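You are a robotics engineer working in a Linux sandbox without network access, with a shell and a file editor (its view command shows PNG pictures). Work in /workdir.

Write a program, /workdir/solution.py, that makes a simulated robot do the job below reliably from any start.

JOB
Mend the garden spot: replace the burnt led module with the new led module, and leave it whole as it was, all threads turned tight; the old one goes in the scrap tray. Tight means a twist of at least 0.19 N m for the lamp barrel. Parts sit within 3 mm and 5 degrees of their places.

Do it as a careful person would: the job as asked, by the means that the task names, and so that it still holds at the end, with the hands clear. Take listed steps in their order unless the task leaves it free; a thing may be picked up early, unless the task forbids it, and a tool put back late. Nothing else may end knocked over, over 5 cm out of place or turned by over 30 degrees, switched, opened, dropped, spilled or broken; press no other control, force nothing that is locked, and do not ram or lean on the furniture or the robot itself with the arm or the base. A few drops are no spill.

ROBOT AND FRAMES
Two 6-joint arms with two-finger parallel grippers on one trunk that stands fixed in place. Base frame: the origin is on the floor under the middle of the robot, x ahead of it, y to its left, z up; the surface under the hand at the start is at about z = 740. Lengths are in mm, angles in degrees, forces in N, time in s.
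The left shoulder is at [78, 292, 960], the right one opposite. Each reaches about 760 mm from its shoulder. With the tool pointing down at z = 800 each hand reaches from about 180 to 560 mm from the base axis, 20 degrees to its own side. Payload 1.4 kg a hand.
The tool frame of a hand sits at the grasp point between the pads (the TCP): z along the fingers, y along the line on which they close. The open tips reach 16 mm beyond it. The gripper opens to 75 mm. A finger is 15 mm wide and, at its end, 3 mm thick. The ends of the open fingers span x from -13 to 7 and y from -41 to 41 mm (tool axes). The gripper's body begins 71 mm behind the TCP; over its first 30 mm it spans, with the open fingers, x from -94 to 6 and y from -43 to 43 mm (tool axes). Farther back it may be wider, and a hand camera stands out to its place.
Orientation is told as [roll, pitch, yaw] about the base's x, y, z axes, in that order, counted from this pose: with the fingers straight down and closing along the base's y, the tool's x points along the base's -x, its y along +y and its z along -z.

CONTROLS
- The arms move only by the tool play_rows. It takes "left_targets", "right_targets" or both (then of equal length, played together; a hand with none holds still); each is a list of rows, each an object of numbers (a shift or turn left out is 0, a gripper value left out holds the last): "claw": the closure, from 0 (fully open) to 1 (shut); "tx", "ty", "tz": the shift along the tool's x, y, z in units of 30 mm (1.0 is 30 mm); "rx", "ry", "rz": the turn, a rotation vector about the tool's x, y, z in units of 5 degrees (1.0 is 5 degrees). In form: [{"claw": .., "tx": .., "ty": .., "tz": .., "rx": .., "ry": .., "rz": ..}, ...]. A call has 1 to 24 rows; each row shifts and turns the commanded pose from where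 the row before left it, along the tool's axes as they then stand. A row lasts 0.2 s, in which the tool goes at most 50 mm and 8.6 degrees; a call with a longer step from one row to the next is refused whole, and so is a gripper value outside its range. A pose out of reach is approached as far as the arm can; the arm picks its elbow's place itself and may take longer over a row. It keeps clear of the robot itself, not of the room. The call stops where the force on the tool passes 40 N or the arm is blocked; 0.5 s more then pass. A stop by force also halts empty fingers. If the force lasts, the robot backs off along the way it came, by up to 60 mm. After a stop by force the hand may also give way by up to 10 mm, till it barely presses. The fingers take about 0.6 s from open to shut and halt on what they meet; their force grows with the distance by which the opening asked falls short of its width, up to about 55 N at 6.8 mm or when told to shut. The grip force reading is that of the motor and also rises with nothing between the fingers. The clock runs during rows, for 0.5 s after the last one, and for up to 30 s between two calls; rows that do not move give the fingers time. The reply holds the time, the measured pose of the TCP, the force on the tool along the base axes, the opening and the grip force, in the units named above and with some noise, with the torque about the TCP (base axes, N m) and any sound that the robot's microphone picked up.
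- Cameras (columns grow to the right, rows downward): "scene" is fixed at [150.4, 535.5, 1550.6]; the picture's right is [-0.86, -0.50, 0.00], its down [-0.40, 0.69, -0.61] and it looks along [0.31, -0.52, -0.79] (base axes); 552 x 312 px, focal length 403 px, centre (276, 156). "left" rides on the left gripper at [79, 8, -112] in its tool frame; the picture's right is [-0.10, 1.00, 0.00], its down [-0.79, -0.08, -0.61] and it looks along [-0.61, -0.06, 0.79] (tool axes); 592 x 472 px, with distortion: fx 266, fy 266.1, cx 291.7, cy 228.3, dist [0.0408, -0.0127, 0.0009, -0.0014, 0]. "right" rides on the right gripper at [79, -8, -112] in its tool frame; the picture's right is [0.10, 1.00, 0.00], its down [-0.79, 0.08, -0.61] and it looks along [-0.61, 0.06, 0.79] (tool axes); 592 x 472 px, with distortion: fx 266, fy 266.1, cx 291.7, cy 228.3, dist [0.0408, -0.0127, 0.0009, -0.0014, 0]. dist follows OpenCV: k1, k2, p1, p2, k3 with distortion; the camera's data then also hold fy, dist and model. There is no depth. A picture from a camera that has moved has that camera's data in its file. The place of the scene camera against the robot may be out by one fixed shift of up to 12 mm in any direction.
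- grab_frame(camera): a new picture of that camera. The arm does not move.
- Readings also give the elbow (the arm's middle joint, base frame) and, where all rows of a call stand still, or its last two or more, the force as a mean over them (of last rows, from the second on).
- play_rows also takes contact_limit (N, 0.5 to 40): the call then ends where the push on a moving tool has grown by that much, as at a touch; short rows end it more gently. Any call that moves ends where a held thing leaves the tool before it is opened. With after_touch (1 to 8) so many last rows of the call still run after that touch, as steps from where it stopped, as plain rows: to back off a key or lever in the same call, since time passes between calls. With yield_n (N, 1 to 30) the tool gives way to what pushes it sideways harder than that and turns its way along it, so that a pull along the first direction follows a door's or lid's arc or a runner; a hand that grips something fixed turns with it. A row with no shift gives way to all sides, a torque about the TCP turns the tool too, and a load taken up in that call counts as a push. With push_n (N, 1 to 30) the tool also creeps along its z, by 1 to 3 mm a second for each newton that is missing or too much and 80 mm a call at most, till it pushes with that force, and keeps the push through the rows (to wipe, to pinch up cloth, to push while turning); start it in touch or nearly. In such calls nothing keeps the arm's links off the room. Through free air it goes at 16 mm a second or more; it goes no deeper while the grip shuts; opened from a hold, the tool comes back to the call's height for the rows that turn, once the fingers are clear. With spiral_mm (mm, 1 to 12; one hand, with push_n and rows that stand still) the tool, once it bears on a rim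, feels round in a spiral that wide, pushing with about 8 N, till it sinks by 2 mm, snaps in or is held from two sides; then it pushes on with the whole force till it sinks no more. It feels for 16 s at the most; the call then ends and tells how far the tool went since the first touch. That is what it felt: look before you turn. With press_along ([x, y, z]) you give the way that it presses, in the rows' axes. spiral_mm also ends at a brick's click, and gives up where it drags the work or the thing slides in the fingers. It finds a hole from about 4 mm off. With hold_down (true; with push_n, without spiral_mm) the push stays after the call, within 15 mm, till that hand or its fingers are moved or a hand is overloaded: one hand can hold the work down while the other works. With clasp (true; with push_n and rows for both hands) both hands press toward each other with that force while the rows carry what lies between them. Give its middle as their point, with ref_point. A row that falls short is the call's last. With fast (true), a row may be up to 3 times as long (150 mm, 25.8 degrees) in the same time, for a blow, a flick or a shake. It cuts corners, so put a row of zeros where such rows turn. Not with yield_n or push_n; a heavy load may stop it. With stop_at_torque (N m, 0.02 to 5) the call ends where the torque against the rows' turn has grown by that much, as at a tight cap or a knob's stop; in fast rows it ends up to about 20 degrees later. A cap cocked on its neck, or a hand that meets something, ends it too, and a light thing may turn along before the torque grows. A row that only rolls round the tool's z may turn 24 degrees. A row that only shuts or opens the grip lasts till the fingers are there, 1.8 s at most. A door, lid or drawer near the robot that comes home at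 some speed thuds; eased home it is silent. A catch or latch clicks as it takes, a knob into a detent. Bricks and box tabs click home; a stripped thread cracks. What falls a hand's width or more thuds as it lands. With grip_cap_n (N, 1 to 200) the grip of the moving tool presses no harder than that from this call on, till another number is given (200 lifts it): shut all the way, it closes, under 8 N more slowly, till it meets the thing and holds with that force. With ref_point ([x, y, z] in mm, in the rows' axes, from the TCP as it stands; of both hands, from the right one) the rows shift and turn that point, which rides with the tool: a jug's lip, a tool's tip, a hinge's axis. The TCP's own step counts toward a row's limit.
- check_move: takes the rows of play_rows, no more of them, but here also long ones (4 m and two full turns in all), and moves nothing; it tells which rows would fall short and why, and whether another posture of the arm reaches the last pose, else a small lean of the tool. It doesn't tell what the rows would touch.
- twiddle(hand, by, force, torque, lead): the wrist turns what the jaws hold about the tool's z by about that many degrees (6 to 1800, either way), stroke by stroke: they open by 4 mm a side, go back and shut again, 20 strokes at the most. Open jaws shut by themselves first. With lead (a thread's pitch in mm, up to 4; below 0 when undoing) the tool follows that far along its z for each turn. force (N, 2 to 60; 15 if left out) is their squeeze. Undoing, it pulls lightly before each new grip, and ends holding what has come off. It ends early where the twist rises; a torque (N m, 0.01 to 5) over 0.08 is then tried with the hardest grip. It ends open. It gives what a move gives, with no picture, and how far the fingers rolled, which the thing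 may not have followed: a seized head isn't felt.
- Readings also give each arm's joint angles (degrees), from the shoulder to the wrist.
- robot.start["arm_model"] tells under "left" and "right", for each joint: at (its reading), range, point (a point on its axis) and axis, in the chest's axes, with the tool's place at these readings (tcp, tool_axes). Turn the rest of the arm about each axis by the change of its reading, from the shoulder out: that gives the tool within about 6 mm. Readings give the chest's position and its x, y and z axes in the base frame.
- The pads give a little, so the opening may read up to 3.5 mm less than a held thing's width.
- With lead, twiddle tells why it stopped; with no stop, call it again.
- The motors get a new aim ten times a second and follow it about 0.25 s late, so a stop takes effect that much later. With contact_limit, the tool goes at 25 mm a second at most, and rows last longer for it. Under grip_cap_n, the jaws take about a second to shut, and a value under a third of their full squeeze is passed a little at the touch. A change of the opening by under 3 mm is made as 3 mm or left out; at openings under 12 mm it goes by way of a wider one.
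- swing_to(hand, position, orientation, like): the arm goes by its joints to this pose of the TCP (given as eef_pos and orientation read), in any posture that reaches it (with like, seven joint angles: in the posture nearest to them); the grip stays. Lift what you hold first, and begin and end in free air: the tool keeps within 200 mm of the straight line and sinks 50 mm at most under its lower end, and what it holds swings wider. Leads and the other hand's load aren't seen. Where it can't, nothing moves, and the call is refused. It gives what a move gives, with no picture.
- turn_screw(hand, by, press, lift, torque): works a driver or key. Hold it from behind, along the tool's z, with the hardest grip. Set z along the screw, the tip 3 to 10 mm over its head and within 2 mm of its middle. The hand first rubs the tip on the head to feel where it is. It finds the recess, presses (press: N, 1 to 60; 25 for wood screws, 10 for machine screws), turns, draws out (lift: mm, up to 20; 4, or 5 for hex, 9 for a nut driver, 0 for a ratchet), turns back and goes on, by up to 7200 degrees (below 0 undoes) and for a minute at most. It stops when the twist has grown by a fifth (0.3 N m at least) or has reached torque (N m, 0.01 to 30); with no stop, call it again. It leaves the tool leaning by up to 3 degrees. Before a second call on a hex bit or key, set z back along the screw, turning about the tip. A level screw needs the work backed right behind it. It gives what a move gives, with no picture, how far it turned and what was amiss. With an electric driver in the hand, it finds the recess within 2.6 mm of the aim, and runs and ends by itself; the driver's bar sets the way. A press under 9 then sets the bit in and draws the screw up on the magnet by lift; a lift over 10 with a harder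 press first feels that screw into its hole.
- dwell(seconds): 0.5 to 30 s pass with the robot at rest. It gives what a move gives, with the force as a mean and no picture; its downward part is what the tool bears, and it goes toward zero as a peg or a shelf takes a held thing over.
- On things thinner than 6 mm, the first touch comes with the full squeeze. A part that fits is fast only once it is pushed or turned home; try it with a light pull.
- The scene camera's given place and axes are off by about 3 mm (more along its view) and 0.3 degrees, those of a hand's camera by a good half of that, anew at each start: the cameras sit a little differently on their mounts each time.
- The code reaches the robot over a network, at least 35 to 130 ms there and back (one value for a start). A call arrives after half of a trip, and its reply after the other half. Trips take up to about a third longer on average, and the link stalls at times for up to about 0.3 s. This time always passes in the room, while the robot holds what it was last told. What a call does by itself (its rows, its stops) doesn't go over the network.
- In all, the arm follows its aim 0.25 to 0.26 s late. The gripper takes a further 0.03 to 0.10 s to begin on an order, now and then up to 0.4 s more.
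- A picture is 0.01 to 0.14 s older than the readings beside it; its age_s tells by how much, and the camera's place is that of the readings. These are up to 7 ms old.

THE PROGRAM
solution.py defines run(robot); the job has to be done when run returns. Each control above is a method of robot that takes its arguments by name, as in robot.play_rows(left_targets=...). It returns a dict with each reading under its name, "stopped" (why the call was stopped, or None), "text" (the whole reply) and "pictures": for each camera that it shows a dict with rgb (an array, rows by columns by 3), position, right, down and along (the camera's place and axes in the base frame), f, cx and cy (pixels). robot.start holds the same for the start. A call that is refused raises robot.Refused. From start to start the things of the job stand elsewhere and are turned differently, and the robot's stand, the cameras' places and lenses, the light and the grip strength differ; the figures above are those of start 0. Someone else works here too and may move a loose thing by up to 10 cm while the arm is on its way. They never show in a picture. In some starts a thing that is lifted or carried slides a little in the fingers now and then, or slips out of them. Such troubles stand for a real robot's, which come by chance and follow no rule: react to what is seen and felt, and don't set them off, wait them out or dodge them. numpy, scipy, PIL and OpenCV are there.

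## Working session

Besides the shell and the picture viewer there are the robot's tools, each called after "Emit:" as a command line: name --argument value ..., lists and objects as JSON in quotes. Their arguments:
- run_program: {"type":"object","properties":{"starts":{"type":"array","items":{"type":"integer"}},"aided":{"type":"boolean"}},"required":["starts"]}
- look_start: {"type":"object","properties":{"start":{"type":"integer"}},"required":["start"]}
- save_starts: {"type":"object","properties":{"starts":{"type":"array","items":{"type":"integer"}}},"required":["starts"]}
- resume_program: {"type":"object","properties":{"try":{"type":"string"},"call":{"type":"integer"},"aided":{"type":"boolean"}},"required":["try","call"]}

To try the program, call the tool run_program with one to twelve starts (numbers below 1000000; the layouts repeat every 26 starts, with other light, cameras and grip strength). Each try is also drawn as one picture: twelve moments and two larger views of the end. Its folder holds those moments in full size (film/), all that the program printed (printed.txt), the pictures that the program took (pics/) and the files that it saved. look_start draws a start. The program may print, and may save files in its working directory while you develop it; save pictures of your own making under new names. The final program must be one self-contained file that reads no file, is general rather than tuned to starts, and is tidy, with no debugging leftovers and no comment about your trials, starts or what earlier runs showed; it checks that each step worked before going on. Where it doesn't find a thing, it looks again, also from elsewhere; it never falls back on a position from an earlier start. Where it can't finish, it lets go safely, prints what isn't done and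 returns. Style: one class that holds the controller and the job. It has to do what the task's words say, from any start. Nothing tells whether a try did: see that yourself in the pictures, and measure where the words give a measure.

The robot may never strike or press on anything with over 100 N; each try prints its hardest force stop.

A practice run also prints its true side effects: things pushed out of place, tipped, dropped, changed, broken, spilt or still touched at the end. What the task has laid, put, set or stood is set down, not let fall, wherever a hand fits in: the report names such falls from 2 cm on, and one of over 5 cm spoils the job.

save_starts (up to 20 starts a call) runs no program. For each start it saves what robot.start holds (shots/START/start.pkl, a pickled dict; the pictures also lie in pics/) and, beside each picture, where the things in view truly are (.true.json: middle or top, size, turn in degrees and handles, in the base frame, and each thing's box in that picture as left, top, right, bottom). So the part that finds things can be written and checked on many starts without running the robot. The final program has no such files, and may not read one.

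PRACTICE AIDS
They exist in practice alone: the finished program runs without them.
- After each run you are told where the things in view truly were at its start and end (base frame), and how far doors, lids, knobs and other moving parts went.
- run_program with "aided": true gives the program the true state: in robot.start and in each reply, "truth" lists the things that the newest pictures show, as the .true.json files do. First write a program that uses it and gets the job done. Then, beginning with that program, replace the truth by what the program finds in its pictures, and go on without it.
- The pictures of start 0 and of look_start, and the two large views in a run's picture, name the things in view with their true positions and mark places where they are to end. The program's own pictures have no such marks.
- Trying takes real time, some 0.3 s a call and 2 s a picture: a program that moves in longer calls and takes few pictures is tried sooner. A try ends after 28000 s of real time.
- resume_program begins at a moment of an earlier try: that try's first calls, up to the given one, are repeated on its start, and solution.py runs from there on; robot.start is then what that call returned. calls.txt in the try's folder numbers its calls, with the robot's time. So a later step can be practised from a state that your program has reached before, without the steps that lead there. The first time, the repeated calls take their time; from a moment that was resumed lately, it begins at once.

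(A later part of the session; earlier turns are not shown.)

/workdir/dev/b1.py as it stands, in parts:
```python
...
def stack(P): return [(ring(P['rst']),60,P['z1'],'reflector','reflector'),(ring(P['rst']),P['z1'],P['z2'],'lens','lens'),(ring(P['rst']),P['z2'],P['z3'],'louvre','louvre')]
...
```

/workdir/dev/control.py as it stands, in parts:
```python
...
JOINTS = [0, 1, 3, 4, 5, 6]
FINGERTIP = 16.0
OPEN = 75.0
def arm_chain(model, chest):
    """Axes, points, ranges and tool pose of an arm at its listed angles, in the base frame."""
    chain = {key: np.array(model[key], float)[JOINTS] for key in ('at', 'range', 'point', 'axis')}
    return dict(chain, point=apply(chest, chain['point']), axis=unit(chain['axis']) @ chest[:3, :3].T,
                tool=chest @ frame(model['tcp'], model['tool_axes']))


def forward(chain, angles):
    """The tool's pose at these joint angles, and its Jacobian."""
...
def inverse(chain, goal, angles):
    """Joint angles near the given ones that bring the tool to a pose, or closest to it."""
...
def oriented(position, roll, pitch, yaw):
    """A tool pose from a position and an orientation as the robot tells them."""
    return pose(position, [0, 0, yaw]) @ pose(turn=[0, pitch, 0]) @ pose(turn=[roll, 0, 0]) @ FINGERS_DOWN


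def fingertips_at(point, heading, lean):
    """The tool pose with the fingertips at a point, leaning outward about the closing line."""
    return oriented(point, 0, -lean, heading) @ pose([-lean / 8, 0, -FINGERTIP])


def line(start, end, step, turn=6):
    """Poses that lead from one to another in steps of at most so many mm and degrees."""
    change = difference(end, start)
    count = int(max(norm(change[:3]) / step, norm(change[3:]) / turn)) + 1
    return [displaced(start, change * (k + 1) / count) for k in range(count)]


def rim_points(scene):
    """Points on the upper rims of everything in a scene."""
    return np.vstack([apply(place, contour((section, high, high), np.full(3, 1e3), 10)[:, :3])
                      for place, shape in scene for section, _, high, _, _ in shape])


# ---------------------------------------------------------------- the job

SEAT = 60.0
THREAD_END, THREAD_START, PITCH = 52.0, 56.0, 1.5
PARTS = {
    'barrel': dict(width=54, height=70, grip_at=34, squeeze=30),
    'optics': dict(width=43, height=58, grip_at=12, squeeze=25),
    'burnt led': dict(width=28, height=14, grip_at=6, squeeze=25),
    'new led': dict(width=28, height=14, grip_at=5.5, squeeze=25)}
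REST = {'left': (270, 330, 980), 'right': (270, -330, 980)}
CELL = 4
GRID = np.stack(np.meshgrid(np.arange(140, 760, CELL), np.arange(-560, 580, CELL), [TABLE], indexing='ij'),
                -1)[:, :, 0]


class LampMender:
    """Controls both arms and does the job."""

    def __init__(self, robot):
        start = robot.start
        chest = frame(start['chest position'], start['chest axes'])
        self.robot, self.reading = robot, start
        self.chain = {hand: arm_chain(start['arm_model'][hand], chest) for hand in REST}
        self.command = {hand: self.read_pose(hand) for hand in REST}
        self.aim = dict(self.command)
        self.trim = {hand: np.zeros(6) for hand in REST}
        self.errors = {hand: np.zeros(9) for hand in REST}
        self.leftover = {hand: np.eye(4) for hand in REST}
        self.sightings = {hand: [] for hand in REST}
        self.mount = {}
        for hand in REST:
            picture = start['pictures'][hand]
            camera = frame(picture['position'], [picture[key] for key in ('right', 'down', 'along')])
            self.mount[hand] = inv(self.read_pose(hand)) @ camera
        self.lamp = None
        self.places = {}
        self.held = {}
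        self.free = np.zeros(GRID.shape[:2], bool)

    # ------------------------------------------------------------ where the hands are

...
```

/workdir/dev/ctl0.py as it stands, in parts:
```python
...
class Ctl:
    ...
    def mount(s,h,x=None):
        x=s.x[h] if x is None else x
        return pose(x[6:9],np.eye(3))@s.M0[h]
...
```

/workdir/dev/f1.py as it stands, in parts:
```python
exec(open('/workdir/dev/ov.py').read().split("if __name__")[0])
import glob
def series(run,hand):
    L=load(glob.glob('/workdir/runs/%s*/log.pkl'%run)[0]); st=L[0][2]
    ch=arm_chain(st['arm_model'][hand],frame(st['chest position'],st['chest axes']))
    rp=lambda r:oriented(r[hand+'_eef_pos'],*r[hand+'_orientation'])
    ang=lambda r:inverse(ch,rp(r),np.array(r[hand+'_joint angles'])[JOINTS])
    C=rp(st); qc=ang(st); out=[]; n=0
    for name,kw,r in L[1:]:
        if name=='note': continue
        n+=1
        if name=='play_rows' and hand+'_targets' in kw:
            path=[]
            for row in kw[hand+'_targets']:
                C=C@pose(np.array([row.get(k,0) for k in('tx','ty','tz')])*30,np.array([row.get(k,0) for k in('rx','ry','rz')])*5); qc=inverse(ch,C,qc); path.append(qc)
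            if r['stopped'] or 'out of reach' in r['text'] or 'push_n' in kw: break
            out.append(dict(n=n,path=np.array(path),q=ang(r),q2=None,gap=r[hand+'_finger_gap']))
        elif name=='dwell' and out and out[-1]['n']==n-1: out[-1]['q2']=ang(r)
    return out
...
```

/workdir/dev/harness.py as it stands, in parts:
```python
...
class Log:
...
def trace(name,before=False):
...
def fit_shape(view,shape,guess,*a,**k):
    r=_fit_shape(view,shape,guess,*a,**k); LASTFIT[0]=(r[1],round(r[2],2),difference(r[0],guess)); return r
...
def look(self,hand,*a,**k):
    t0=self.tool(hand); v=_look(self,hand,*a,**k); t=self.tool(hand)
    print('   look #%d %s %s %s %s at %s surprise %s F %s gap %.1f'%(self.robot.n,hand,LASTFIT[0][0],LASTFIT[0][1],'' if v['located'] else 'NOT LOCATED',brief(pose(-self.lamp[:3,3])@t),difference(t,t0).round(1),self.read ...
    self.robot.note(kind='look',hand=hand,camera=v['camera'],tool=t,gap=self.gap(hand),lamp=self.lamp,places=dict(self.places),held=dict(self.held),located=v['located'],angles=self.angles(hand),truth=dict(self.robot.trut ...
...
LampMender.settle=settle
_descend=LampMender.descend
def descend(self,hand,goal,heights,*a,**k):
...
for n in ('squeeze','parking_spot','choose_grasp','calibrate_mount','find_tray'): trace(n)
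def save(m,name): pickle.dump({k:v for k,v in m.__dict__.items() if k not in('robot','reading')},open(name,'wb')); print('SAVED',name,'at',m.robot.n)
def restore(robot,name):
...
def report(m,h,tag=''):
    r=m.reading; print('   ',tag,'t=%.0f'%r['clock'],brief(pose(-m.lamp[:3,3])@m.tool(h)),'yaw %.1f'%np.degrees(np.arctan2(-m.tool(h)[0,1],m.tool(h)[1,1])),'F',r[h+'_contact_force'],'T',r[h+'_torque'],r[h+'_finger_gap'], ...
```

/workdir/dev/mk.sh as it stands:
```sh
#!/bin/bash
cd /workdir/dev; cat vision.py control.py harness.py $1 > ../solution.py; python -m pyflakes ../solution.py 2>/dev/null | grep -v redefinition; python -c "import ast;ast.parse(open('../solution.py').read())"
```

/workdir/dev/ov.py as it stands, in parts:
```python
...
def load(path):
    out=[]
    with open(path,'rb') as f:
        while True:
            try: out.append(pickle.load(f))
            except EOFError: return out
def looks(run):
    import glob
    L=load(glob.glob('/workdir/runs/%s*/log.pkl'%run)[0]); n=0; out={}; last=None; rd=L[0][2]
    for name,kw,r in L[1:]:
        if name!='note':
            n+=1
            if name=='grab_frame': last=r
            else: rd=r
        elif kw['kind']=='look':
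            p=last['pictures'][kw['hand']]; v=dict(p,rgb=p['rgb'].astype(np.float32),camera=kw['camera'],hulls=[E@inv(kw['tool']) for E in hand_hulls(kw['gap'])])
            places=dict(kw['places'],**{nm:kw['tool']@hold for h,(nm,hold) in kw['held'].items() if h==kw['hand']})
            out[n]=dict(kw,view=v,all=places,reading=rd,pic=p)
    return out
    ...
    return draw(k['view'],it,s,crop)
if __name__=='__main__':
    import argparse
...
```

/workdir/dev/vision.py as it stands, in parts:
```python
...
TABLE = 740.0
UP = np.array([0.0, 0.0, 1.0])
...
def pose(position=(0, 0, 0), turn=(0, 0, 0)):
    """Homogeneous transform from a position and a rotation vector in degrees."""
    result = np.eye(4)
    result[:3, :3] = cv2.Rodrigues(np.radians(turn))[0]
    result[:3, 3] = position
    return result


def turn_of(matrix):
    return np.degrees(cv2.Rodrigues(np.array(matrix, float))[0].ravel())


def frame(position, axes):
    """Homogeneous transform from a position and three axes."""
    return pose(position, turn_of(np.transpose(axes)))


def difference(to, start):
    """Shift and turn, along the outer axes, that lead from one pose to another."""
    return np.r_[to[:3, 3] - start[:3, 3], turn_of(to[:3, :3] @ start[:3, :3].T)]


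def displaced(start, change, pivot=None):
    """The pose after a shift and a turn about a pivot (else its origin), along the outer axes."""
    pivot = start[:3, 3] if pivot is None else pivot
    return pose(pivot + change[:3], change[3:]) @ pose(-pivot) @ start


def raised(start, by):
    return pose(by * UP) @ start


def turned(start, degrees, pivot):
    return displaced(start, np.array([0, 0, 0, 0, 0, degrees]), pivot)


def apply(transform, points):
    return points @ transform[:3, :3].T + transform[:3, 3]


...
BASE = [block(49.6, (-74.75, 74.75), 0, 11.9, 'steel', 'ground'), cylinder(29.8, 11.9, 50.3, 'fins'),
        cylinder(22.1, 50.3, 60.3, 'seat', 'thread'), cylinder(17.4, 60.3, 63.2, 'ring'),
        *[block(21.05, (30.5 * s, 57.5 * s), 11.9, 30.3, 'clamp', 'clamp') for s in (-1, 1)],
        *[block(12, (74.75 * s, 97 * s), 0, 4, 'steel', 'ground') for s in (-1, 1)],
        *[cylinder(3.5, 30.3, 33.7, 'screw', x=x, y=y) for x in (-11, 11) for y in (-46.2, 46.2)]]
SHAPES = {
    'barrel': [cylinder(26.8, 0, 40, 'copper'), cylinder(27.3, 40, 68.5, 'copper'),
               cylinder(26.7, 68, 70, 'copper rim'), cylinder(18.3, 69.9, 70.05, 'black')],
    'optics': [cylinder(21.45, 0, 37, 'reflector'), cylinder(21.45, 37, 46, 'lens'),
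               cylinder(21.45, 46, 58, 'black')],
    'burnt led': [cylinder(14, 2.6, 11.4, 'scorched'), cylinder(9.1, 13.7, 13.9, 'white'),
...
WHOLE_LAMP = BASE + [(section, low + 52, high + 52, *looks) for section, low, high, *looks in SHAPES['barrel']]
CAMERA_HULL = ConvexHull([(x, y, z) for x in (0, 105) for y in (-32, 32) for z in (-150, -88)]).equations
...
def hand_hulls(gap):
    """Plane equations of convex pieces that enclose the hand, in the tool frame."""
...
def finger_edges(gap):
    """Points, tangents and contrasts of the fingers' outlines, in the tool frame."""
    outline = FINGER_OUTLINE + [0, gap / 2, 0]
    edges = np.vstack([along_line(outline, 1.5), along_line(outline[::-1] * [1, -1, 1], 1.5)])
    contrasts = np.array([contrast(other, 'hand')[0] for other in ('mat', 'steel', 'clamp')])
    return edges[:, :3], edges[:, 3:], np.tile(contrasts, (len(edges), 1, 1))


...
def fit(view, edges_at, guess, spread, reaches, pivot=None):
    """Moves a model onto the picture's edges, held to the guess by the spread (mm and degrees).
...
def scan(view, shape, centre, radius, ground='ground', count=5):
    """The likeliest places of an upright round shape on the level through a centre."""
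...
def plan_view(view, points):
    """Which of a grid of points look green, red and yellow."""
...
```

View /workdir/runs/021_start17/film.png

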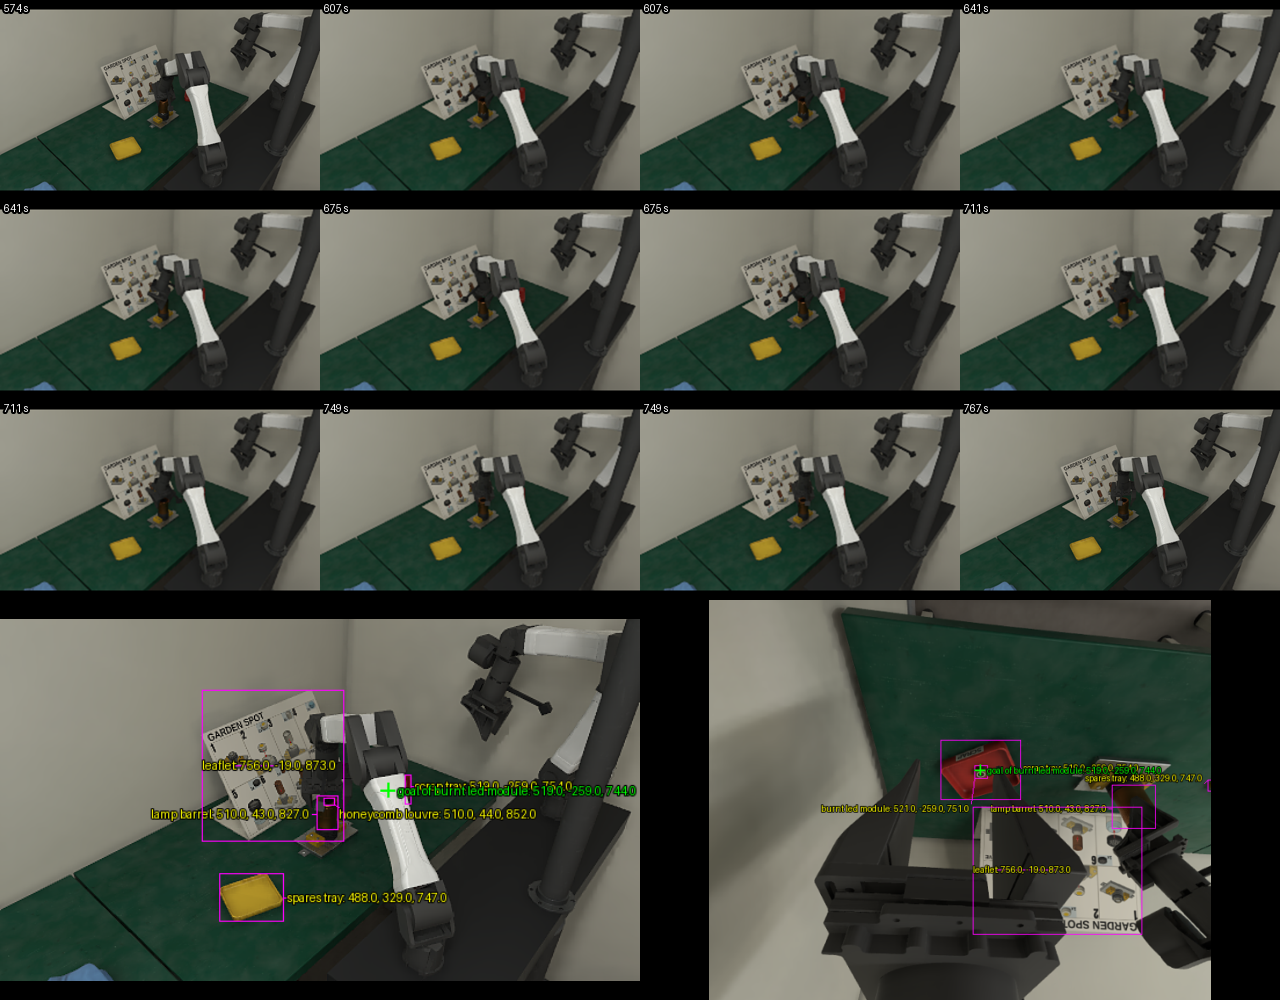

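```bash
cd /workdir/dev; cat > f2.py <<'E'
exec(open('/workdir/dev/ov.py').read().split("if __name__")[0])
import glob
L=load(glob.glob('/workdir/runs/%s*/log.pkl'%sys.argv[1])[0]); n=0; h=sys.argv[2]; want=set()
for a in sys.argv[3:]:
    lo,hi=a.split('-'); want|=set(range(int(lo),int(hi)+1))
for name,kw,r in L[1:]:
    if name=='note': continue
    n+=1
    if n in want and name!='grab_frame':
        rows=kw.get(h+'_targets',[]); s=np.sum([[row.get(k,0) for k in('tx','ty','tz','rx','ry','rz')] for row in rows],0)*np.repeat([30,5],3) if rows else ''
        print(n,name,len(rows),s if isinstance(s,str) else s.round(1),{k:v for k,v in kw.items() if 'targets' not in k},'->',r['clock'],r[h+'_eef_pos'],r[h+'_orientation'],'F',r[h+'_contact_force'],r[h+'_finger_gap'])
E
python f2.py 019 left 3-12 44-53 84-88 | cut -c1-260
```

```text
3 play_rows 2 [10.6 -2.2 11.3  1.   5.5  0.6] {} -> 426.7 [512.9, 44.3, 820.2] [0.8, -9.7, -31.9] F [-1.6, 1.1, 0.0] 26.7
4 play_rows 2 [-2.2 -0.5 -3.3  0.3 -1.3  0.3] {} -> 427.7 [514.4, 42.7, 821.7] [0.3, -11.3, -32.1] F [-2.3, 2.3, -0.2] 26.7
5 dwell 0  {'seconds': 0.6} -> 428.9 [514.2, 42.4, 821.9] [0.3, -11.3, -32.1] F [-0.9, 1.1, 0.8] 26.7
7 play_rows 3 [0 0 0 0 0 0] {'push_n': 8, 'spiral_mm': 3, 'press_along': [0.1711, -0.0014, 0.9852]} -> 446.9 [514.1, 43.5, 820.2] [0.5, -12.7, -33.2] F [1.1, -1.6, 6.5] 26.7
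8 dwell 0  {'seconds': 0.6} -> 448.1 [513.9, 43.5, 820.1] [0.4, -12.6, -33.3] F [-0.8, -0.3, 5.4] 26.7
10 play_rows 1 [0 0 0 0 0 0] {} -> 449.5 [509.5, 37.3, 820.8] [-1.2, -12.9, -33.4] F [2.2, -4.2, 8.5] 49.6
11 play_rows 4 [ -5.7  -7.8 -28.5   1.7  -0.2   0.2] {} -> 451.1 [502.4, 42.4, 842.2] [-1.2, -10.3, -33.3] F [-2.0, 0.6, -0.9] 49.8
12 dwell 0  {'seconds': 0.6} -> 452.3 [500.7, 42.7, 842.5] [-1.3, -10.0, -33.3] F [-1.4, -0.4, -0.7] 49.8
44 play_rows 3 [ 2.5  0.4  4.7  0.3 -0.7 -0.1] {} -> 489.7 [508.5, 49.4, 832.6] [2.0, -17.8, -32.4] F [2.5, -2.7, -0.8] 42.4
45 play_rows 3 [-1.9 -1.5  1.5  0.1 -0.6  0. ] {} -> 490.9 [511.1, 46.7, 833.8] [1.9, -18.5, -32.5] F [0.7, 0.2, -0.9] 42.4
46 dwell 0  {'seconds': 0.6} -> 492.1 [511.1, 46.6, 833.8] [1.9, -18.6, -32.5] F [-1.2, -0.2, -0.2] 42.4
48 play_rows 3 [0 0 0 0 0 0] {'push_n': 8, 'spiral_mm': 4, 'press_along': [0.3809, -0.0318, 0.9241]} -> 510.4 [510.1, 46.3, 824.6] [0.9, -20.6, -33.2] F [1.3, -1.5, 9.5] 42.4
49 dwell 0  {'seconds': 0.6} -> 511.6 [510.1, 46.4, 824.6] [1.0, -20.6, -33.4] F [1.0, -1.9, 8.1] 42.4
51 play_rows 1 [0 0 0 0 0 0] {} -> 513.1 [508.7, 48.7, 821.5] [1.0, -20.1, -33.6] F [-0.2, -0.5, 0.4] 65.4
52 play_rows 7 [-19.9   2.3 -59.6   0.    0.5   0.4] {} -> 515.1 [509.0, 48.5, 879.2] [1.3, -19.5, -33.4] F [-1.7, 1.5, -1.8] 65.4
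53 dwell 0  {'seconds': 0.6} -> 516.3 [508.2, 49.6, 879.7] [1.2, -19.1, -33.4] F [-2.2, 0.5, -0.4] 65.4
84 dwell 0  {'seconds': 0.6} -> 554.5 [507.9, 45.4, 852.0] [2.2, -24.2, -33.0] F [0.5, 0.9, 0.0] 53.3
86 play_rows 3 [0 0 0 0 0 0] {'push_n': 8, 'spiral_mm': 4, 'press_along': [0.4361, -0.0173, 0.8997]} -> 572.8 [509.0, 46.2, 838.2] [3.0, -27.2, -35.7] F [-2.7, 0.2, 5.0] 53.2
87 dwell 0  {'seconds': 0.6} -> 574.0 [509.0, 46.2, 838.2] [3.0, -27.2, -35.7] F [-2.0, 1.0, 5.5] 53.2
```

```bash
cd /workdir/dev; cp control.py control_v1.py; python - <<'E'
s=open('control.py').read()
head=s[:s.index("# ---------------------------------------------------------------- the job")]
job='''# ---------------------------------------------------------------- the job

THREAD_END, THREAD_TURN, PITCH = 52.0, 1080, 1.5
TIGHT = 0.5
# Heights over the table of a part's foot on the lamp: seated, about to enter, and clear of it.
PARTS = {
    'barrel': dict(width=54, height=70, grip_at=34, squeeze=30, seat=56, entry=124, clear=130),
    'optics': dict(width=43, height=58, grip_at=12, squeeze=25, seat=60, entry=70, clear=88),
    'burnt led': dict(width=28, height=14, grip_at=6.5, squeeze=25, seat=60, entry=69, clear=78),
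    'new led': dict(width=28, height=14, grip_at=6.5, squeeze=25, seat=60, entry=69, clear=78)}
TRAY_FLOOR = 4.0
REST = {'left': (270, 330, 980), 'right': (270, -330, 980)}
CELL = 4
GRID = np.stack(np.meshgrid(np.arange(140, 760, CELL), np.arange(-560, 580, CELL), [TABLE], indexing='ij'),
                -1)[:, :, 0]


class LampMender:
    """Controls both arms and does the job."""

    def __init__(self, robot):
        start = robot.start
        chest = frame(start['chest position'], start['chest axes'])
        self.robot, self.reading = robot, start
        self.chain = {hand: arm_chain(start['arm_model'][hand], chest) for hand in REST}
        self.command = {hand: self.read_pose(hand) for hand in REST}
        self.aim = dict(self.command)
        self.target = {hand: self.angles(hand) for hand in REST}
        self.trim = {hand: np.zeros(6) for hand in REST}
        self.errors = {hand: np.zeros(9) for hand in REST}
        self.leftover = {hand: np.eye(4) for hand in REST}
        self.sightings = {hand: [] for hand in REST}
        self.mount = {}
        for hand in REST:
            picture = start['pictures'][hand]
            camera = frame(picture['position'], [picture[key] for key in ('right', 'down', 'along')])
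            self.mount[hand] = inv(self.read_pose(hand)) @ camera
        self.lamp = self.tray = None
        self.places = {}
        self.held = {}
        self.lean = 0
        self.free = np.zeros(GRID.shape[:2], bool)

    # ------------------------------------------------------------ where the hands are

    def read_pose(self, hand):
        return oriented(self.reading[hand + '_eef_pos'], *self.reading[hand + '_orientation'])

    def angles(self, hand):
        rough = np.array(self.reading[hand + '_joint angles'])[JOINTS]
        return inverse(self.chain[hand], self.read_pose(hand), rough)

    def gap(self, hand):
        return self.reading[hand + '_finger_gap']

    def modelled(self, hand, angles, errors):
        """The true tool pose, given the errors of six joints and of the arm's place."""
        return pose(errors[6:]) @ forward(self.chain[hand], angles + errors[:6])[0]

    def tool(self, hand):
        return self.modelled(hand, self.angles(hand), self.errors[hand]) @ self.leftover[hand]

    def angles_for(self, hand, goal, near):
        errors = self.errors[hand]
        goal = pose(-errors[6:]) @ goal @ inv(self.leftover[hand])
        return inverse(self.chain[hand], goal, near + errors[:6]) - errors[:6]

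    def learn(self, hand, tool):
        """Refits the arm's errors to all tool poses that the camera has measured."""
        angles = self.angles(hand)
        self.sightings[hand].append((angles, tool))

        def misfit(errors):
            misses = [difference(self.modelled(hand, read, errors), seen) / np.repeat([0.6, 0.2], 3)
                      for read, seen in self.sightings[hand]]
            return np.concatenate([errors / [4, 1, 1, 4, 3, 4, 30, 30, 10], *misses])

        self.errors[hand] = least_squares(misfit, self.errors[hand], method='lm', xtol=1e-4).x
        self.leftover[hand] = inv(self.modelled(hand, angles, self.errors[hand])) @ tool

    def bearing(self, hand, point):
        """The heading from the arm's first joint to a point."""
        away = point[:2] - self.chain[hand]['point'][0, :2]
        return np.degrees(np.arctan2(away[1], away[0]))

    def reaches(self, hand, goals):
        """Whether the arm reaches these poses in turn, with some room at every joint's ends."""
        chain = self.chain[hand]
        low, high = chain['range'].T + [[4, 4, 32, 5, 5, 6], [-4, -4, -8, -4, -5, -6]]
        angles = chain['at']
        for goal in goals:
            angles = self.angles_for(hand, goal, angles)
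            got = self.modelled(hand, angles, self.errors[hand]) @ self.leftover[hand]
            if norm(difference(got, goal)) > 0.1 or (angles < low).any() or (angles > high).any():
                return False
        return True

    def on_lamp(self, height):
        return self.lamp[:3, 3] + height * UP

    def scene(self, without=None):
        """The lamp base and the parts, each with its pose."""
        places = dict(self.places, **{name: self.tool(hand) @ hold for hand, (name, hold) in self.held.items()})
        return [(self.lamp, BASE)] + [(place, SHAPES[name]) for name, place in places.items() if name != without]

    # ------------------------------------------------------------ moving

    def play(self, hand, aims, claw=None, **options):
        """Plays one row for each commanded pose; tells whether they all ran."""
        way = [self.command[hand], *aims]
        steps = [difference(inv(a) @ b, np.eye(4)) / np.repeat([30, 5], 3) for a, b in zip(way, aims)]
        rows = [dict(zip(('tx', 'ty', 'tz', 'rx', 'ry', 'rz'), step.round(6).tolist())) for step in steps]
        if claw is not None:
            rows[0] = {'claw': claw}
        self.reading = self.robot.play_rows(**{hand + '_targets': rows}, **options)
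        self.command[hand] = aims[-1]
        text, reached = self.reading['text'], self.read_pose(hand)
        if not (self.reading['stopped'] or 'out of reach' in text or 'push_n' in options):
            return True
        if "on the row's line" in text:
            fine = [point for a, b in zip(way, aims) for point in line(a, b, 0.2)]
            self.command[hand] = min(fine, key=lambda point: norm(difference(point, reached)))
        else:
            self.command[hand], self.trim[hand] = reached, np.zeros(6)
        self.aim[hand], self.target[hand] = self.tool(hand), self.angles(hand)
        return False

    def follow(self, hand, goals, **options):
        """Takes the tool through true poses, as far as the joints allow; tells whether it got through."""
        chain, aims = self.chain[hand], [self.command[hand]]
        low, high = chain['range'].T + [[1, 1, 18, 1, 1, 1], [-1] * 6]
        for goal in goals:
            angles = np.clip(self.angles_for(hand, goal, self.target[hand]) + self.trim[hand], low, high)
            aims += line(aims[-1], forward(chain, angles)[0], 45, 8.4)
            self.aim[hand], self.target[hand] = goal, angles - self.trim[hand]
        return all(self.play(hand, aims[k:k + 24], **options) for k in range(1, len(aims), 24))

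    def move(self, hand, *goals, step=20, **options):
        corners = [self.aim[hand], *goals]
        return self.follow(hand, [p for a, b in zip(corners, goals) for p in line(a, b, step)], **options)

    def retrim(self, hand, gain=0.6):
        """Offsets the command by a share of what the soft joints lag behind their target."""
        self.trim[hand] = np.clip(self.trim[hand] + gain * (self.target[hand] - self.angles(hand)), -3, 3)

    def close_to(self, hand, goal, within):
        miss = difference(self.tool(hand), goal)
        return max(norm(miss[:3]), norm(miss[3:])) < within

    def settle(self, hand, goal, within=1.0, tries=6):
        """Trims the command until the tool is close enough to a pose."""
        for _ in range(tries):
            if self.close_to(hand, goal, within):
                break
            self.retrim(hand, 0.5)
            self.follow(hand, [goal, goal])

    def glide(self, hand, goal, heights):
        """Goes slowly to heights over a pose in turn, trimming out the joints' lag on the way."""
        for height in heights:
            stop = raised(goal, height)
            self.retrim(hand)
            if not self.move(hand, stop, stop, step=5):
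                break

    def travel(self, hand, goal):
        """Goes to a pose over all things near the way, and no higher than that takes."""
        start = self.tool(hand)
        name, hold = self.held.get(hand, (None, pose([0, 0, FINGERTIP])))
        obstacles = rim_points(self.scene(without=name))
        way = np.array([(p @ hold)[:3, 3] for p in line(start, goal, 15)])
        near = norm(obstacles[:, None, :2] - way[:, :2], axis=2).min(1) < 75
        height = max([TABLE + 30, *obstacles[near, 2]]) + 12
        ends = [raised(end, max(0, height - (end @ hold)[2, 3])) for end in (start, goal)]
        self.trim[hand] = 0.5 * self.trim[hand]
        return self.move(hand, ends[0], ends[0], ends[1], ends[1], goal, goal)

    def set_gap(self, hand, gap):
        self.play(hand, [self.command[hand]], 1 - gap / OPEN)

    def squeeze(self, hand, name):
        """Shuts the fingers; tells whether they hold something as wide as the part."""
        self.play(hand, [self.command[hand]] * 2, 1.0, grip_cap_n=PARTS[name]['squeeze'])
        return self.grips(hand, name)

    def grips(self, hand, name):
        return -4 < self.gap(hand) - PARTS[name]['width'] < 1.5

    def rest(self, hand):
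        start = self.tool(hand)
        self.move(hand, raised(start, max(0, TABLE + 160 - start[2, 3])), fingertips_at(REST[hand], 0, 15), step=35)

    # ------------------------------------------------------------ seeing

    def snapshot(self, hand):
        self.reading = self.robot.dwell(seconds=0.6)
        picture = self.robot.grab_frame(camera=hand)['pictures'][hand]
        return self.posed(hand, dict(picture, rgb=picture['rgb'].astype(np.float32)))

    def posed(self, hand, view):
        """The view with the camera and the hand placed by what is known now."""
        tool = self.tool(hand)
        return dict(view, camera=tool @ self.mount[hand],
                    hulls=[planes @ inv(tool) for planes in hand_hulls(self.gap(hand))])

    def adopt(self, hand, seen_lamp):
        """Corrects the arm's model so that the lamp is seen where it stands."""
        self.learn(hand, self.lamp @ inv(seen_lamp) @ self.tool(hand))

    def look(self, hand, doubt=1):
        """A new view; if it shows enough of the lamp base, the arm's model is corrected by it."""
        view = self.snapshot(hand)
        tool = self.tool(hand)[:3, 3]
        seen, count, share = fit_shape(view, BASE, self.lamp, doubt * np.repeat([6, 2], 3), (10 * doubt, 5, 3),
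                                       self.scene()[1:], pivot=tool)
        view['located'] = count > 80 and share > 0.7 and norm(tool - self.lamp[:3, 3]) < 280
        if view['located']:
            self.adopt(hand, seen)
        view = self.posed(hand, view)
        colours = plan_view(view, GRID)
        self.free = (self.free | colours['green']) & ~(colours['red'] | colours['yellow'])
        return view

    def calibrate_mount(self, hand, view):
        """Places the camera on the hand by the outlines of the fingers."""
        view = dict(view, camera=self.mount[hand])
        fingers, _, share = fit(view, lambda _: finger_edges(self.gap(hand)), np.eye(4),
                                np.repeat([4, 0.01], 3), (20, 10, 5, 3, 3))
        if share > 0.65:
            self.mount[hand] = inv(fingers) @ self.mount[hand]
        return share > 0.65

    def spot_lamp(self, view):
        """Searches a view for the lamp with its barrel on."""
        best = None, 80, 0
        for place in scan(view, SHAPES['barrel'], np.array([430, 20, TABLE + THREAD_END]), 300):
            barrel, _, share = fit_shape(view, SHAPES['barrel'], pose(place), [15, 15, 15, 4, 4, 1], (8, 4, 3))
            for yaw in range(-80, 90, 20) if share > 0.5 else ():
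                found = fit_shape(view, WHOLE_LAMP, barrel @ pose([0, 0, -THREAD_END], [0, 0, yaw]),
                                  [15, 15, 15, 4, 4, 15], (16, 8, 4, 3))
                if found[1] > best[1] and found[2] > 0.7:
                    best = found
        return best[0]

    def find_lamp(self, hand):
        """Looks for the lamp from one place after another and ties the hand to it."""
        side = 1 if hand == 'left' else -1
        mounted = False
        for x, y, heading in [(280, 140, 20), (270, 60, 30), (330, 200, 45), (230, 120, 0), (350, 100, 10)]:
            self.move(hand, fingertips_at([x, side * y, 985], -side * heading, 5), step=35)
            view = self.snapshot(hand)
            mounted = mounted or self.calibrate_mount(hand, view)
            seen = self.spot_lamp(self.posed(hand, view))
            if seen is not None and mounted:
                if self.lamp is None:
                    self.lamp = pose([*seen[:2, 3], TABLE], [0, 0, turn_of(seen[:3, :3])[2]])
                    self.places = {name: raised(self.lamp, PARTS[name]['seat']) for name in ('burnt led', 'optics')}
                    self.places['barrel'] = raised(self.lamp, THREAD_END)
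                alike = seen[:3, 0] @ self.lamp[:3, 0] > 0
                self.adopt(hand, seen if alike else seen @ pose(turn=[0, 0, 180]))
                return
        raise RuntimeError('the lamp was not found')

    def calibrate_arm(self, hand):
        """Looks at the lamp in several postures, to learn the errors of the joints."""
        bearing = self.bearing(hand, self.on_lamp(0))
        back = -apply(pose(turn=[0, 0, bearing]), np.array([1.0, 0, 0]))
        for away, height, swing, least in [(90, 190, 0, 10), (50, 160, 40, 0), (50, 160, -40, 0), (25, 145, 0, 20)]:
            goals = (fingertips_at(self.on_lamp(height) + away * back, bearing + swing, lean)
                     for lean in range(least, 41, 5))
            goal = next((goal for goal in goals if self.reaches(hand, [goal])), None)
            if goal is not None:
                self.move(hand, goal, step=30)
                self.look(hand, doubt=2)
        if len(self.sightings[hand]) < 3:
            raise RuntimeError('the lamp was lost from sight')

    def measure(self, view, name, guess, spread, reaches=(10, 5, 3)):
        """The pose of a part near a guess, or None if the view doesn't show it there."""
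        ground = 'floor' if 'led' in name else 'ground'
        place, count, share = fit_shape(view, SHAPES[name], guess, [*spread, 0.01], reaches,
                                        self.scene(without=name), ground)
        return place if count >= 25 and share > 0.6 else None

    def search(self, view, name, around, radius):
        """The pose of a part that stands near a place, or None."""
        spread = [10, 10, 2, 1, 1]
        place = self.measure(view, name, pose(around), spread)
        ground = 'floor' if 'led' in name else 'ground'
        level = np.r_[around[:2], TABLE + 2]
        for centre in scan(view, SHAPES[name], level, radius, ground) if place is None else ():
            place = self.measure(view, name, pose(centre), spread, (6, 4, 3))
            if place is not None:
                break
        return place

    def views(self, hand, around, height):
        """Views of a place on the table, first from close by and then from other sides."""
        for above, swing, shift in [(height, 0, (0, 0)), (190, 0, (0, 0)), (190, 40, (0, 0)), (190, -40, (0, 0)),
                                    (190, 0, (0, 110)), (190, 0, (0, -110)), (190, 0, (-110, 0))]:
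            point = np.r_[around[:2] + shift, TABLE]
            heading = self.bearing(hand, point) + swing
            back = -apply(pose(turn=[0, 0, heading]), np.array([1.0, 0, 0]))
            goals = (fingertips_at(point + away * back + above * UP, heading, lean)
                     for lean, away in [(0, 15), (10, 30), (20, 50), (25, 90), (25, 150)])
            goal = next((goal for goal in goals if self.reaches(hand, [goal])), None)
            if goal is not None:
                self.travel(hand, goal)
                yield self.look(hand)

    def locate(self, hand, name, around):
        """Looks for a part near a place."""
        for view in self.views(hand, around, max(110, around[2] - TABLE + PARTS[name]['height'] + 40)):
            place = self.search(view, name, around, 200)
            if place is not None:
                self.places[name] = place
                return
        raise RuntimeError(f'the {name} was not found')

    def spot_tray(self, view):
        """The middle of the red scrap tray's floor, or None unless the view shows most of the tray."""
        red = plan_view(view, GRID + 16 * UP)['red'].astype(np.uint8)
        count, labels, stats, _ = cv2.connectedComponentsWithStats(red)
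        areas = stats[1:, cv2.CC_STAT_AREA] * CELL ** 2
        if count < 2 or areas.max() < 10000:
            return None
        outline = cv2.convexHull(GRID[labels == areas.argmax() + 1][:, :2].astype(np.float32))
        middle, size, _ = cv2.minAreaRect(outline)
        return np.r_[middle, TABLE + TRAY_FLOOR] if min(size) > 105 and 125 < max(size) < 185 else None

    def find_tray(self, hand, around):
        for view in self.views(hand, around, 150):
            self.tray = self.spot_tray(view)
            if self.tray is not None:
                return
        raise RuntimeError('the scrap tray was not found')

    def in_front_of(self, hand):
        return np.r_[self.chain[hand]['point'][0, :2] + [350, 0], TABLE + TRAY_FLOOR]

    # ------------------------------------------------------------ handling parts

    @staticmethod
    def opening(name):
        return min(OPEN, PARTS[name]['width'] + 22)

    @staticmethod
    def hover(name):
        """How far over its grasp the hand is clear of a part."""
        return PARTS[name]['height'] - PARTS[name]['grip_at'] + 15

    def heading_at(self, hand, name, point, lean, margin=10):
        """A heading with which the hand can grip and lift a part at a point, or None."""
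        part = PARTS[name]
        obstacles = rim_points(self.scene(without=name))
        if norm(point[:2] - self.lamp[:2, 3]) < 10:
            obstacles = obstacles[norm(obstacles[:, :2] - point[:2], axis=1) > 40]
        lift = max(TABLE + part['clear'] - point[2], self.hover(name))
        for heading in self.bearing(hand, point) + np.array([0, 25, -25, 50, -50, 80, -80]):
            goal = fingertips_at(point + part['grip_at'] * UP, heading, lean)
            if clearance(goal, self.opening(name), obstacles) > margin and self.reaches(hand, [goal, raised(goal, lift)]):
                return heading
        return None

    def lean_for(self, hand, name, *points):
        """The least lean with which the hand can handle a part at each of the points."""
        for lean in range(0, 41, 5):
            if all(self.heading_at(hand, name, point, lean) is not None for point in points):
                return lean
        raise RuntimeError(f'the {name} is out of reach')

    def grip(self, hand, name, destination):
        """Grips a part where it stands, in a way that also serves at its destination."""
        point = self.places[name][:3, 3]
        self.lean = self.lean_for(hand, name, point, destination)
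        goal = fingertips_at(point + PARTS[name]['grip_at'] * UP, self.heading_at(hand, name, point, self.lean),
                             self.lean)
        self.set_gap(hand, self.opening(name))
        self.travel(hand, raised(goal, self.hover(name)))
        for heights in ([16, 11], [6, 0], None, None, None):
            place = self.measure(self.look(hand), name, self.places[name], [5, 5, 1.5, 1, 1])
            if place is None:
                return False
            self.places[name] = place
            aim = pose(place[:3, 3] - point) @ goal
            if heights:
                self.glide(hand, aim, heights)
            elif self.close_to(hand, aim, 1.5):
                break
            else:
                self.settle(hand, aim, 0.9)
        if not self.squeeze(hand, name):
            self.set_gap(hand, self.opening(name))
            return False
        hold = inv(self.tool(hand)) @ self.places.pop(name)
        hold[1, 3] = 0
        self.held[hand] = name, hold
        return True

    def held_place(self, hand):
        return self.tool(hand) @ self.held[hand][1]

    def still_holds(self, hand):
        """Whether the part is still in the fingers; if not, it is taken to lie below them."""
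        name, _ = self.held[hand]
        if self.grips(hand, name):
            return True
        self.places[name] = pose([*self.held_place(hand)[:2, 3], TABLE])
        del self.held[hand]
        self.set_gap(hand, self.opening(name))
        return False

    def see_held(self, hand):
        """Measures anew how the held part sits in the fingers; tells whether it is still there."""
        view = self.look(hand)
        if not self.still_holds(hand):
            return False
        name, _ = self.held[hand]
        place = self.measure(view, name, self.held_place(hand), [3, 3, 2, 1.5, 1.5])
        if place is not None:
            self.held[hand] = name, inv(self.tool(hand)) @ place
        return True

    def carrying(self, hand, point, heading):
        """The tool pose, at a heading, that holds the part upright with its foot at a point."""
        place = self.held_place(hand)
        foot = place[:3, 3]
        tool = displaced(self.tool(hand), np.r_[0, 0, 0, np.degrees(np.cross(place[:3, 2], UP))], foot)
        closing = tool[:3, 1]
        return pose(point - foot) @ turned(tool, heading - np.degrees(np.arctan2(-closing[0], closing[1])), foot)

    def lift(self, hand):
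        """Draws the held part straight up, off the lamp if it is on it; tells whether it came along."""
        name, _ = self.held[hand]
        foot = self.held_place(hand)[:3, 3]
        rise = PARTS[name]['clear'] + TABLE - foot[2] if norm(foot[:2] - self.lamp[:2, 3]) < 10 else 10
        start = self.tool(hand)
        self.move(hand, raised(start, 9), step=3)
        if self.still_holds(hand) and rise > 10:
            self.glide(hand, start, np.linspace(9, rise, int(rise / 25) + 2)[1:])
        return hand in self.held and self.see_held(hand)

    def release(self, hand):
        """Opens the fingers and draws them up, clear of the part."""
        name, _ = self.held[hand]
        self.places[name] = self.held_place(hand)
        del self.held[hand]
        start = self.tool(hand)
        self.set_gap(hand, self.opening(name))
        self.move(hand, raised(start, self.hover(name) + 5), step=10)

    def parking_spot(self, hand, name):
        """A free place on the table near the lamp at which the hand can put a part down."""
        room = cv2.distanceTransform(self.free.astype(np.uint8), cv2.DIST_L2, 5) * CELL
        spots = GRID[::3, ::3][room[::3, ::3] > PARTS[name]['width'] / 2 + 22]
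        for other, place in self.places.items():
            if other != name:
                spots = spots[norm(spots[:, :2] - place[:2, 3], axis=1) > 110]
        for spot in spots[np.argsort(norm(spots - self.on_lamp(0) - [-40, 40, 0], axis=1))]:
            if self.heading_at(hand, name, spot, self.lean, margin=22) is not None:
                return spot
        raise RuntimeError(f'there is no room to put the {name}')

    def bring(self, hand, point, height):
        """Holds the part upright at a height over a point; gives the tool pose for it to stand there."""
        heading = self.heading_at(hand, self.held[hand][0], point, self.lean)
        if heading is None:
            raise RuntimeError(f'the {self.held[hand][0]} cannot be brought to its place')
        self.travel(hand, self.carrying(hand, point + height * UP, heading))
        return self.carrying(hand, point, heading) if self.see_held(hand) else None

    def set_down(self, hand, point):
        """Stands the held part on a level surface; tells whether it got there in the fingers."""
        goal = self.bring(hand, point, 16)
        if goal is None:
            return False
        self.glide(hand, goal, [10])
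        self.move(hand, raised(goal, -4), step=3, contact_limit=8)
        if not self.still_holds(hand):
            return False
        self.release(hand)
        return True

    def feel_in(self, hand):
        """Presses the held part down and feels round for the way in."""
        down = (self.command[hand][:3, :3].T @ -UP).round(4).tolist()
        self.play(hand, [self.command[hand]] * 2, push_n=8, spiral_mm=4, press_along=down)
        self.play(hand, [self.command[hand]] * 5, yield_n=1)

    def lower_onto_lamp(self, hand):
        """Lowers the held part to its seat; tells whether it is down and still in the fingers."""
        name, _ = self.held[hand]
        part, seat = PARTS[name], self.on_lamp(PARTS[name]['seat'])
        entry = part['entry'] - part['seat']
        goal = self.bring(hand, seat, part['clear'] - part['seat'])
        if goal is None:
            return False
        heading = np.degrees(np.arctan2(-goal[0, 1], goal[1, 1]))
        self.glide(hand, goal, [entry + 3, entry])
        for _ in range(4):
            if not self.see_held(hand):
                return False
            goal = self.carrying(hand, seat, heading)
            if norm(self.held_place(hand)[:2, 3] - seat[:2]) < 0.9:
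                break
            self.settle(hand, raised(goal, entry), 0.8, 4)
        self.move(hand, raised(goal, -3), step=3, contact_limit=8)
        for _ in range(3):
            if not self.see_held(hand):
                return False
            if self.held_place(hand)[2, 3] < seat[2] + 2.2:
                break
            self.feel_in(hand)
        return self.still_holds(hand)

    def sits_on_lamp(self, hand, name, height):
        """Whether a new look shows the part centred and upright on the lamp at a height."""
        place = self.measure(self.look(hand), name, self.places[name], [3, 3, 3, 4, 4])
        if place is None:
            return False
        self.places[name] = place
        miss = place[:3, 3] - self.on_lamp(height)
        return norm(miss[:2]) < 2.2 and abs(miss[2]) < 2 and place[2, 2] > np.cos(np.radians(4))

    def fetch(self, hand, name, destination):
        """Finds a part, grips it and lifts it."""
        for attempt in range(4):
            if attempt or norm(self.places[name][:2, 3] - self.lamp[:2, 3]) > 10:
                self.locate(hand, name, self.places[name][:3, 3])
            if self.grip(hand, name, destination) and self.lift(hand):
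                return
        raise RuntimeError(f'the {name} could not be picked up')

    # ------------------------------------------------------------ the thread

    def stroke_range(self, hand):
        """A grip on the mounted barrel from which the hand can swing both ways, and how far."""
        centre = self.on_lamp(THREAD_END + PARTS['barrel']['grip_at'])
        for lean in range(0, 41, 5):
            middle = fingertips_at(centre, self.bearing(hand, centre), lean)
            for half in (80, 60, 45):
                if self.reaches(hand, [turned(middle, angle, centre) for angle in (0, -half, 0, half)]):
                    return middle, half
        raise RuntimeError('the barrel is out of reach')

    def swing(self, hand, middle, angle, **options):
        """Turns the hand about the lamp's axis to an angle from the middle of its strokes."""
        now = difference(self.aim[hand], middle)[5]
        angles = np.linspace(now, angle, int(abs(angle - now) / 6.8) + 2)[1:]
        return self.follow(hand, [turned(middle, a, self.on_lamp(0)) for a in angles], **options)

    def regrip_barrel(self, hand, middle, angle):
        self.set_gap(hand, OPEN)
        self.swing(hand, middle, angle)
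        self.settle(hand, turned(middle, angle, self.on_lamp(0)), 1.5, 3)
        if not self.squeeze(hand, 'barrel'):
            raise RuntimeError('the barrel could not be gripped')

    def approach_barrel(self, hand, middle):
        self.set_gap(hand, OPEN)
        if not self.close_to(hand, middle, 25):
            self.travel(hand, raised(middle, self.hover('barrel')))
            self.look(hand)
        self.glide(hand, middle, [15, 0])
        self.look(hand)

    def unscrew(self, hand, degrees):
        """Turns the barrel back by about so much, stroke by stroke."""
        middle, half = self.stroke_range(hand)
        self.approach_barrel(hand, middle)
        strokes = int(np.ceil(degrees / (2 * half)))
        for done in np.linspace(0, degrees, strokes, endpoint=False):
            level = raised(middle, min(4, PITCH * done / 360))
            self.regrip_barrel(hand, level, -degrees / strokes / 2)
            self.swing(hand, level, degrees / strokes / 2)
        self.set_gap(hand, OPEN)
        self.swing(hand, level, 0)
        self.places['barrel'] = raised(self.lamp, PARTS['barrel']['seat'])

    def twist_home(self, hand, middle, start):
        """Turns the barrel on in small steps; tells whether the twist rose to that of a tight one."""
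        self.regrip_barrel(hand, middle, start)
        for angle in np.arange(start - 2, start - 50, -2):
            self.follow(hand, [turned(middle, angle, self.on_lamp(0))] * 2)
            if self.reading[hand + '_torque'][2] > TIGHT:
                return True
        return False

    def screw_on(self, hand):
        """Runs the barrel down its thread and tightens it; tells whether that worked."""
        middle, half = self.stroke_range(hand)
        self.approach_barrel(hand, middle)
        done, tight = 0, False
        while done < THREAD_TURN + 500 and not tight:
            level = raised(middle, max(0, 4 - PITCH * done / 360))
            self.regrip_barrel(hand, level, half)
            if not self.swing(hand, level, -half, stop_at_torque=0.25):
                tight = self.twist_home(hand, level, 25)
            done += 2 * half
        self.set_gap(hand, OPEN)
        self.swing(hand, level, 0)
        self.move(hand, raised(level, self.hover('barrel')), step=10)
        return self.sits_on_lamp(hand, 'barrel', THREAD_END) and tight

    # ------------------------------------------------------------ the steps

    def survey(self):
        for hand in REST:
            self.rest(hand)
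        self.find_lamp('right')
        self.calibrate_arm('right')
        self.find_tray('right', self.in_front_of('right'))
        self.rest('right')
        self.find_lamp('left')
        self.calibrate_arm('left')
        self.locate('left', 'new led', self.in_front_of('left'))

    def take_off(self, name):
        self.fetch('left', name, self.on_lamp(PARTS[name]['seat']))
        while not self.set_down('left', self.parking_spot('left', name)):
            self.fetch('left', name, self.on_lamp(PARTS[name]['seat']))

    def scrap_burnt_led(self):
        self.rest('left')
        for _ in range(4):
            self.find_tray('right', self.tray)
            self.fetch('right', 'burnt led', self.tray)
            if self.set_down('right', self.tray):
                self.find_tray('right', self.tray)
                self.locate('right', 'burnt led', self.places['burnt led'][:3, 3])
                if norm(self.places['burnt led'][:2, 3] - self.tray[:2]) < 45:
                    self.rest('right')
                    return
        raise RuntimeError('the burnt led is not in the scrap tray')

    def put_on(self, name):
        for _ in range(4):
            self.fetch('left', name, self.on_lamp(PARTS[name]['seat']))
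            if self.lower_onto_lamp('left'):
                self.release('left')
                if self.sits_on_lamp('left', name, PARTS[name]['seat']):
                    return
        raise RuntimeError(f'the {name} does not sit in its place')

    def tighten(self):
        if not self.screw_on('left'):
            raise RuntimeError('the barrel is not tight')

    def mend(self):
        self.survey()
        self.unscrew('left', THREAD_TURN + 60)
        self.take_off('barrel')
        self.take_off('optics')
        self.scrap_burnt_led()
        for name in ('new led', 'optics', 'barrel'):
            self.put_on(name)
        self.tighten()
        self.rest('left')
'''
head=head.rstrip()+'''


def clearance(tool, gap, obstacles):
    """How far the hand, at a pose, stays from the nearest of some points."""
    points = apply(inv(tool), obstacles)
    return min((points @ planes[:, :3].T + planes[:, 3]).max(1).min() for planes in hand_hulls(gap) + [CAMERA_HULL])


'''
open('control.py','w').write(head+job)
h=open('harness.py').read()
a=h.index("_descend=LampMender"); b=h.index("def save(")
h=h[:a]+'''_glide=LampMender.glide
def glide(self,hand,goal,heights,*a,**k):
    r=_glide(self,hand,goal,heights,*a,**k); print('   glide',np.round(heights),difference(self.tool(hand),raised(goal,heights[-1])).round(1)); return r
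LampMender.glide=glide
_swing=LampMender.swing
def swing(self,hand,middle,angle,**k):
    r=_swing(self,hand,middle,angle,**k)
    if self.gap(hand)<60: report(self,hand,'swung %.0f'%angle)
    return r
LampMender.swing=swing
_feel=LampMender.feel_in
def feel_in(self,hand):
    report(self,hand,'FEEL'); _feel(self,hand); report(self,hand,'felt')
LampMender.feel_in=feel_in
_th=LampMender.twist_home
def twist_home(self,hand,*a):
    n=self.robot.n; r=_th(self,hand,*a); report(self,hand,'twist_home %s %d'%(r,self.robot.n-n)); return r
LampMender.twist_home=twist_home
for n in ('grip','lift','set_down','locate','release','find_lamp','calibrate_arm','unscrew','screw_on','lower_onto_lamp','take_off','scrap_burnt_led','put_on','find_tray','fetch'): trace(n,True)
for n in ('parking_spot','lean_for','calibrate_mount','spot_tray','sits_on_lamp','stroke_range'): trace(n)
def checkpoint(name):
    f=getattr(LampMender,name)
    def g(self,*a,**k):
        save(self,'c%d.pkl'%self.robot.n); return f(self,*a,**k)
    setattr(LampMender,name,g)
for n in ('unscrew','take_off','scrap_burnt_led','put_on','tighten'): checkpoint(n)
'''+h[b:]
open('harness.py','w').write(h)
E
cat > full.py <<'E'
def run(robot):
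    import traceback
    robot=Log(robot); m=LampMender(robot)
    try: m.mend(); print('DONE',m.reading['clock'],robot.n)
    except Exception as e: traceback.print_exc(file=sys.stdout); print('FAILED',e,robot.n)
E
./mk.sh full.py
```

```text
(no output)
```

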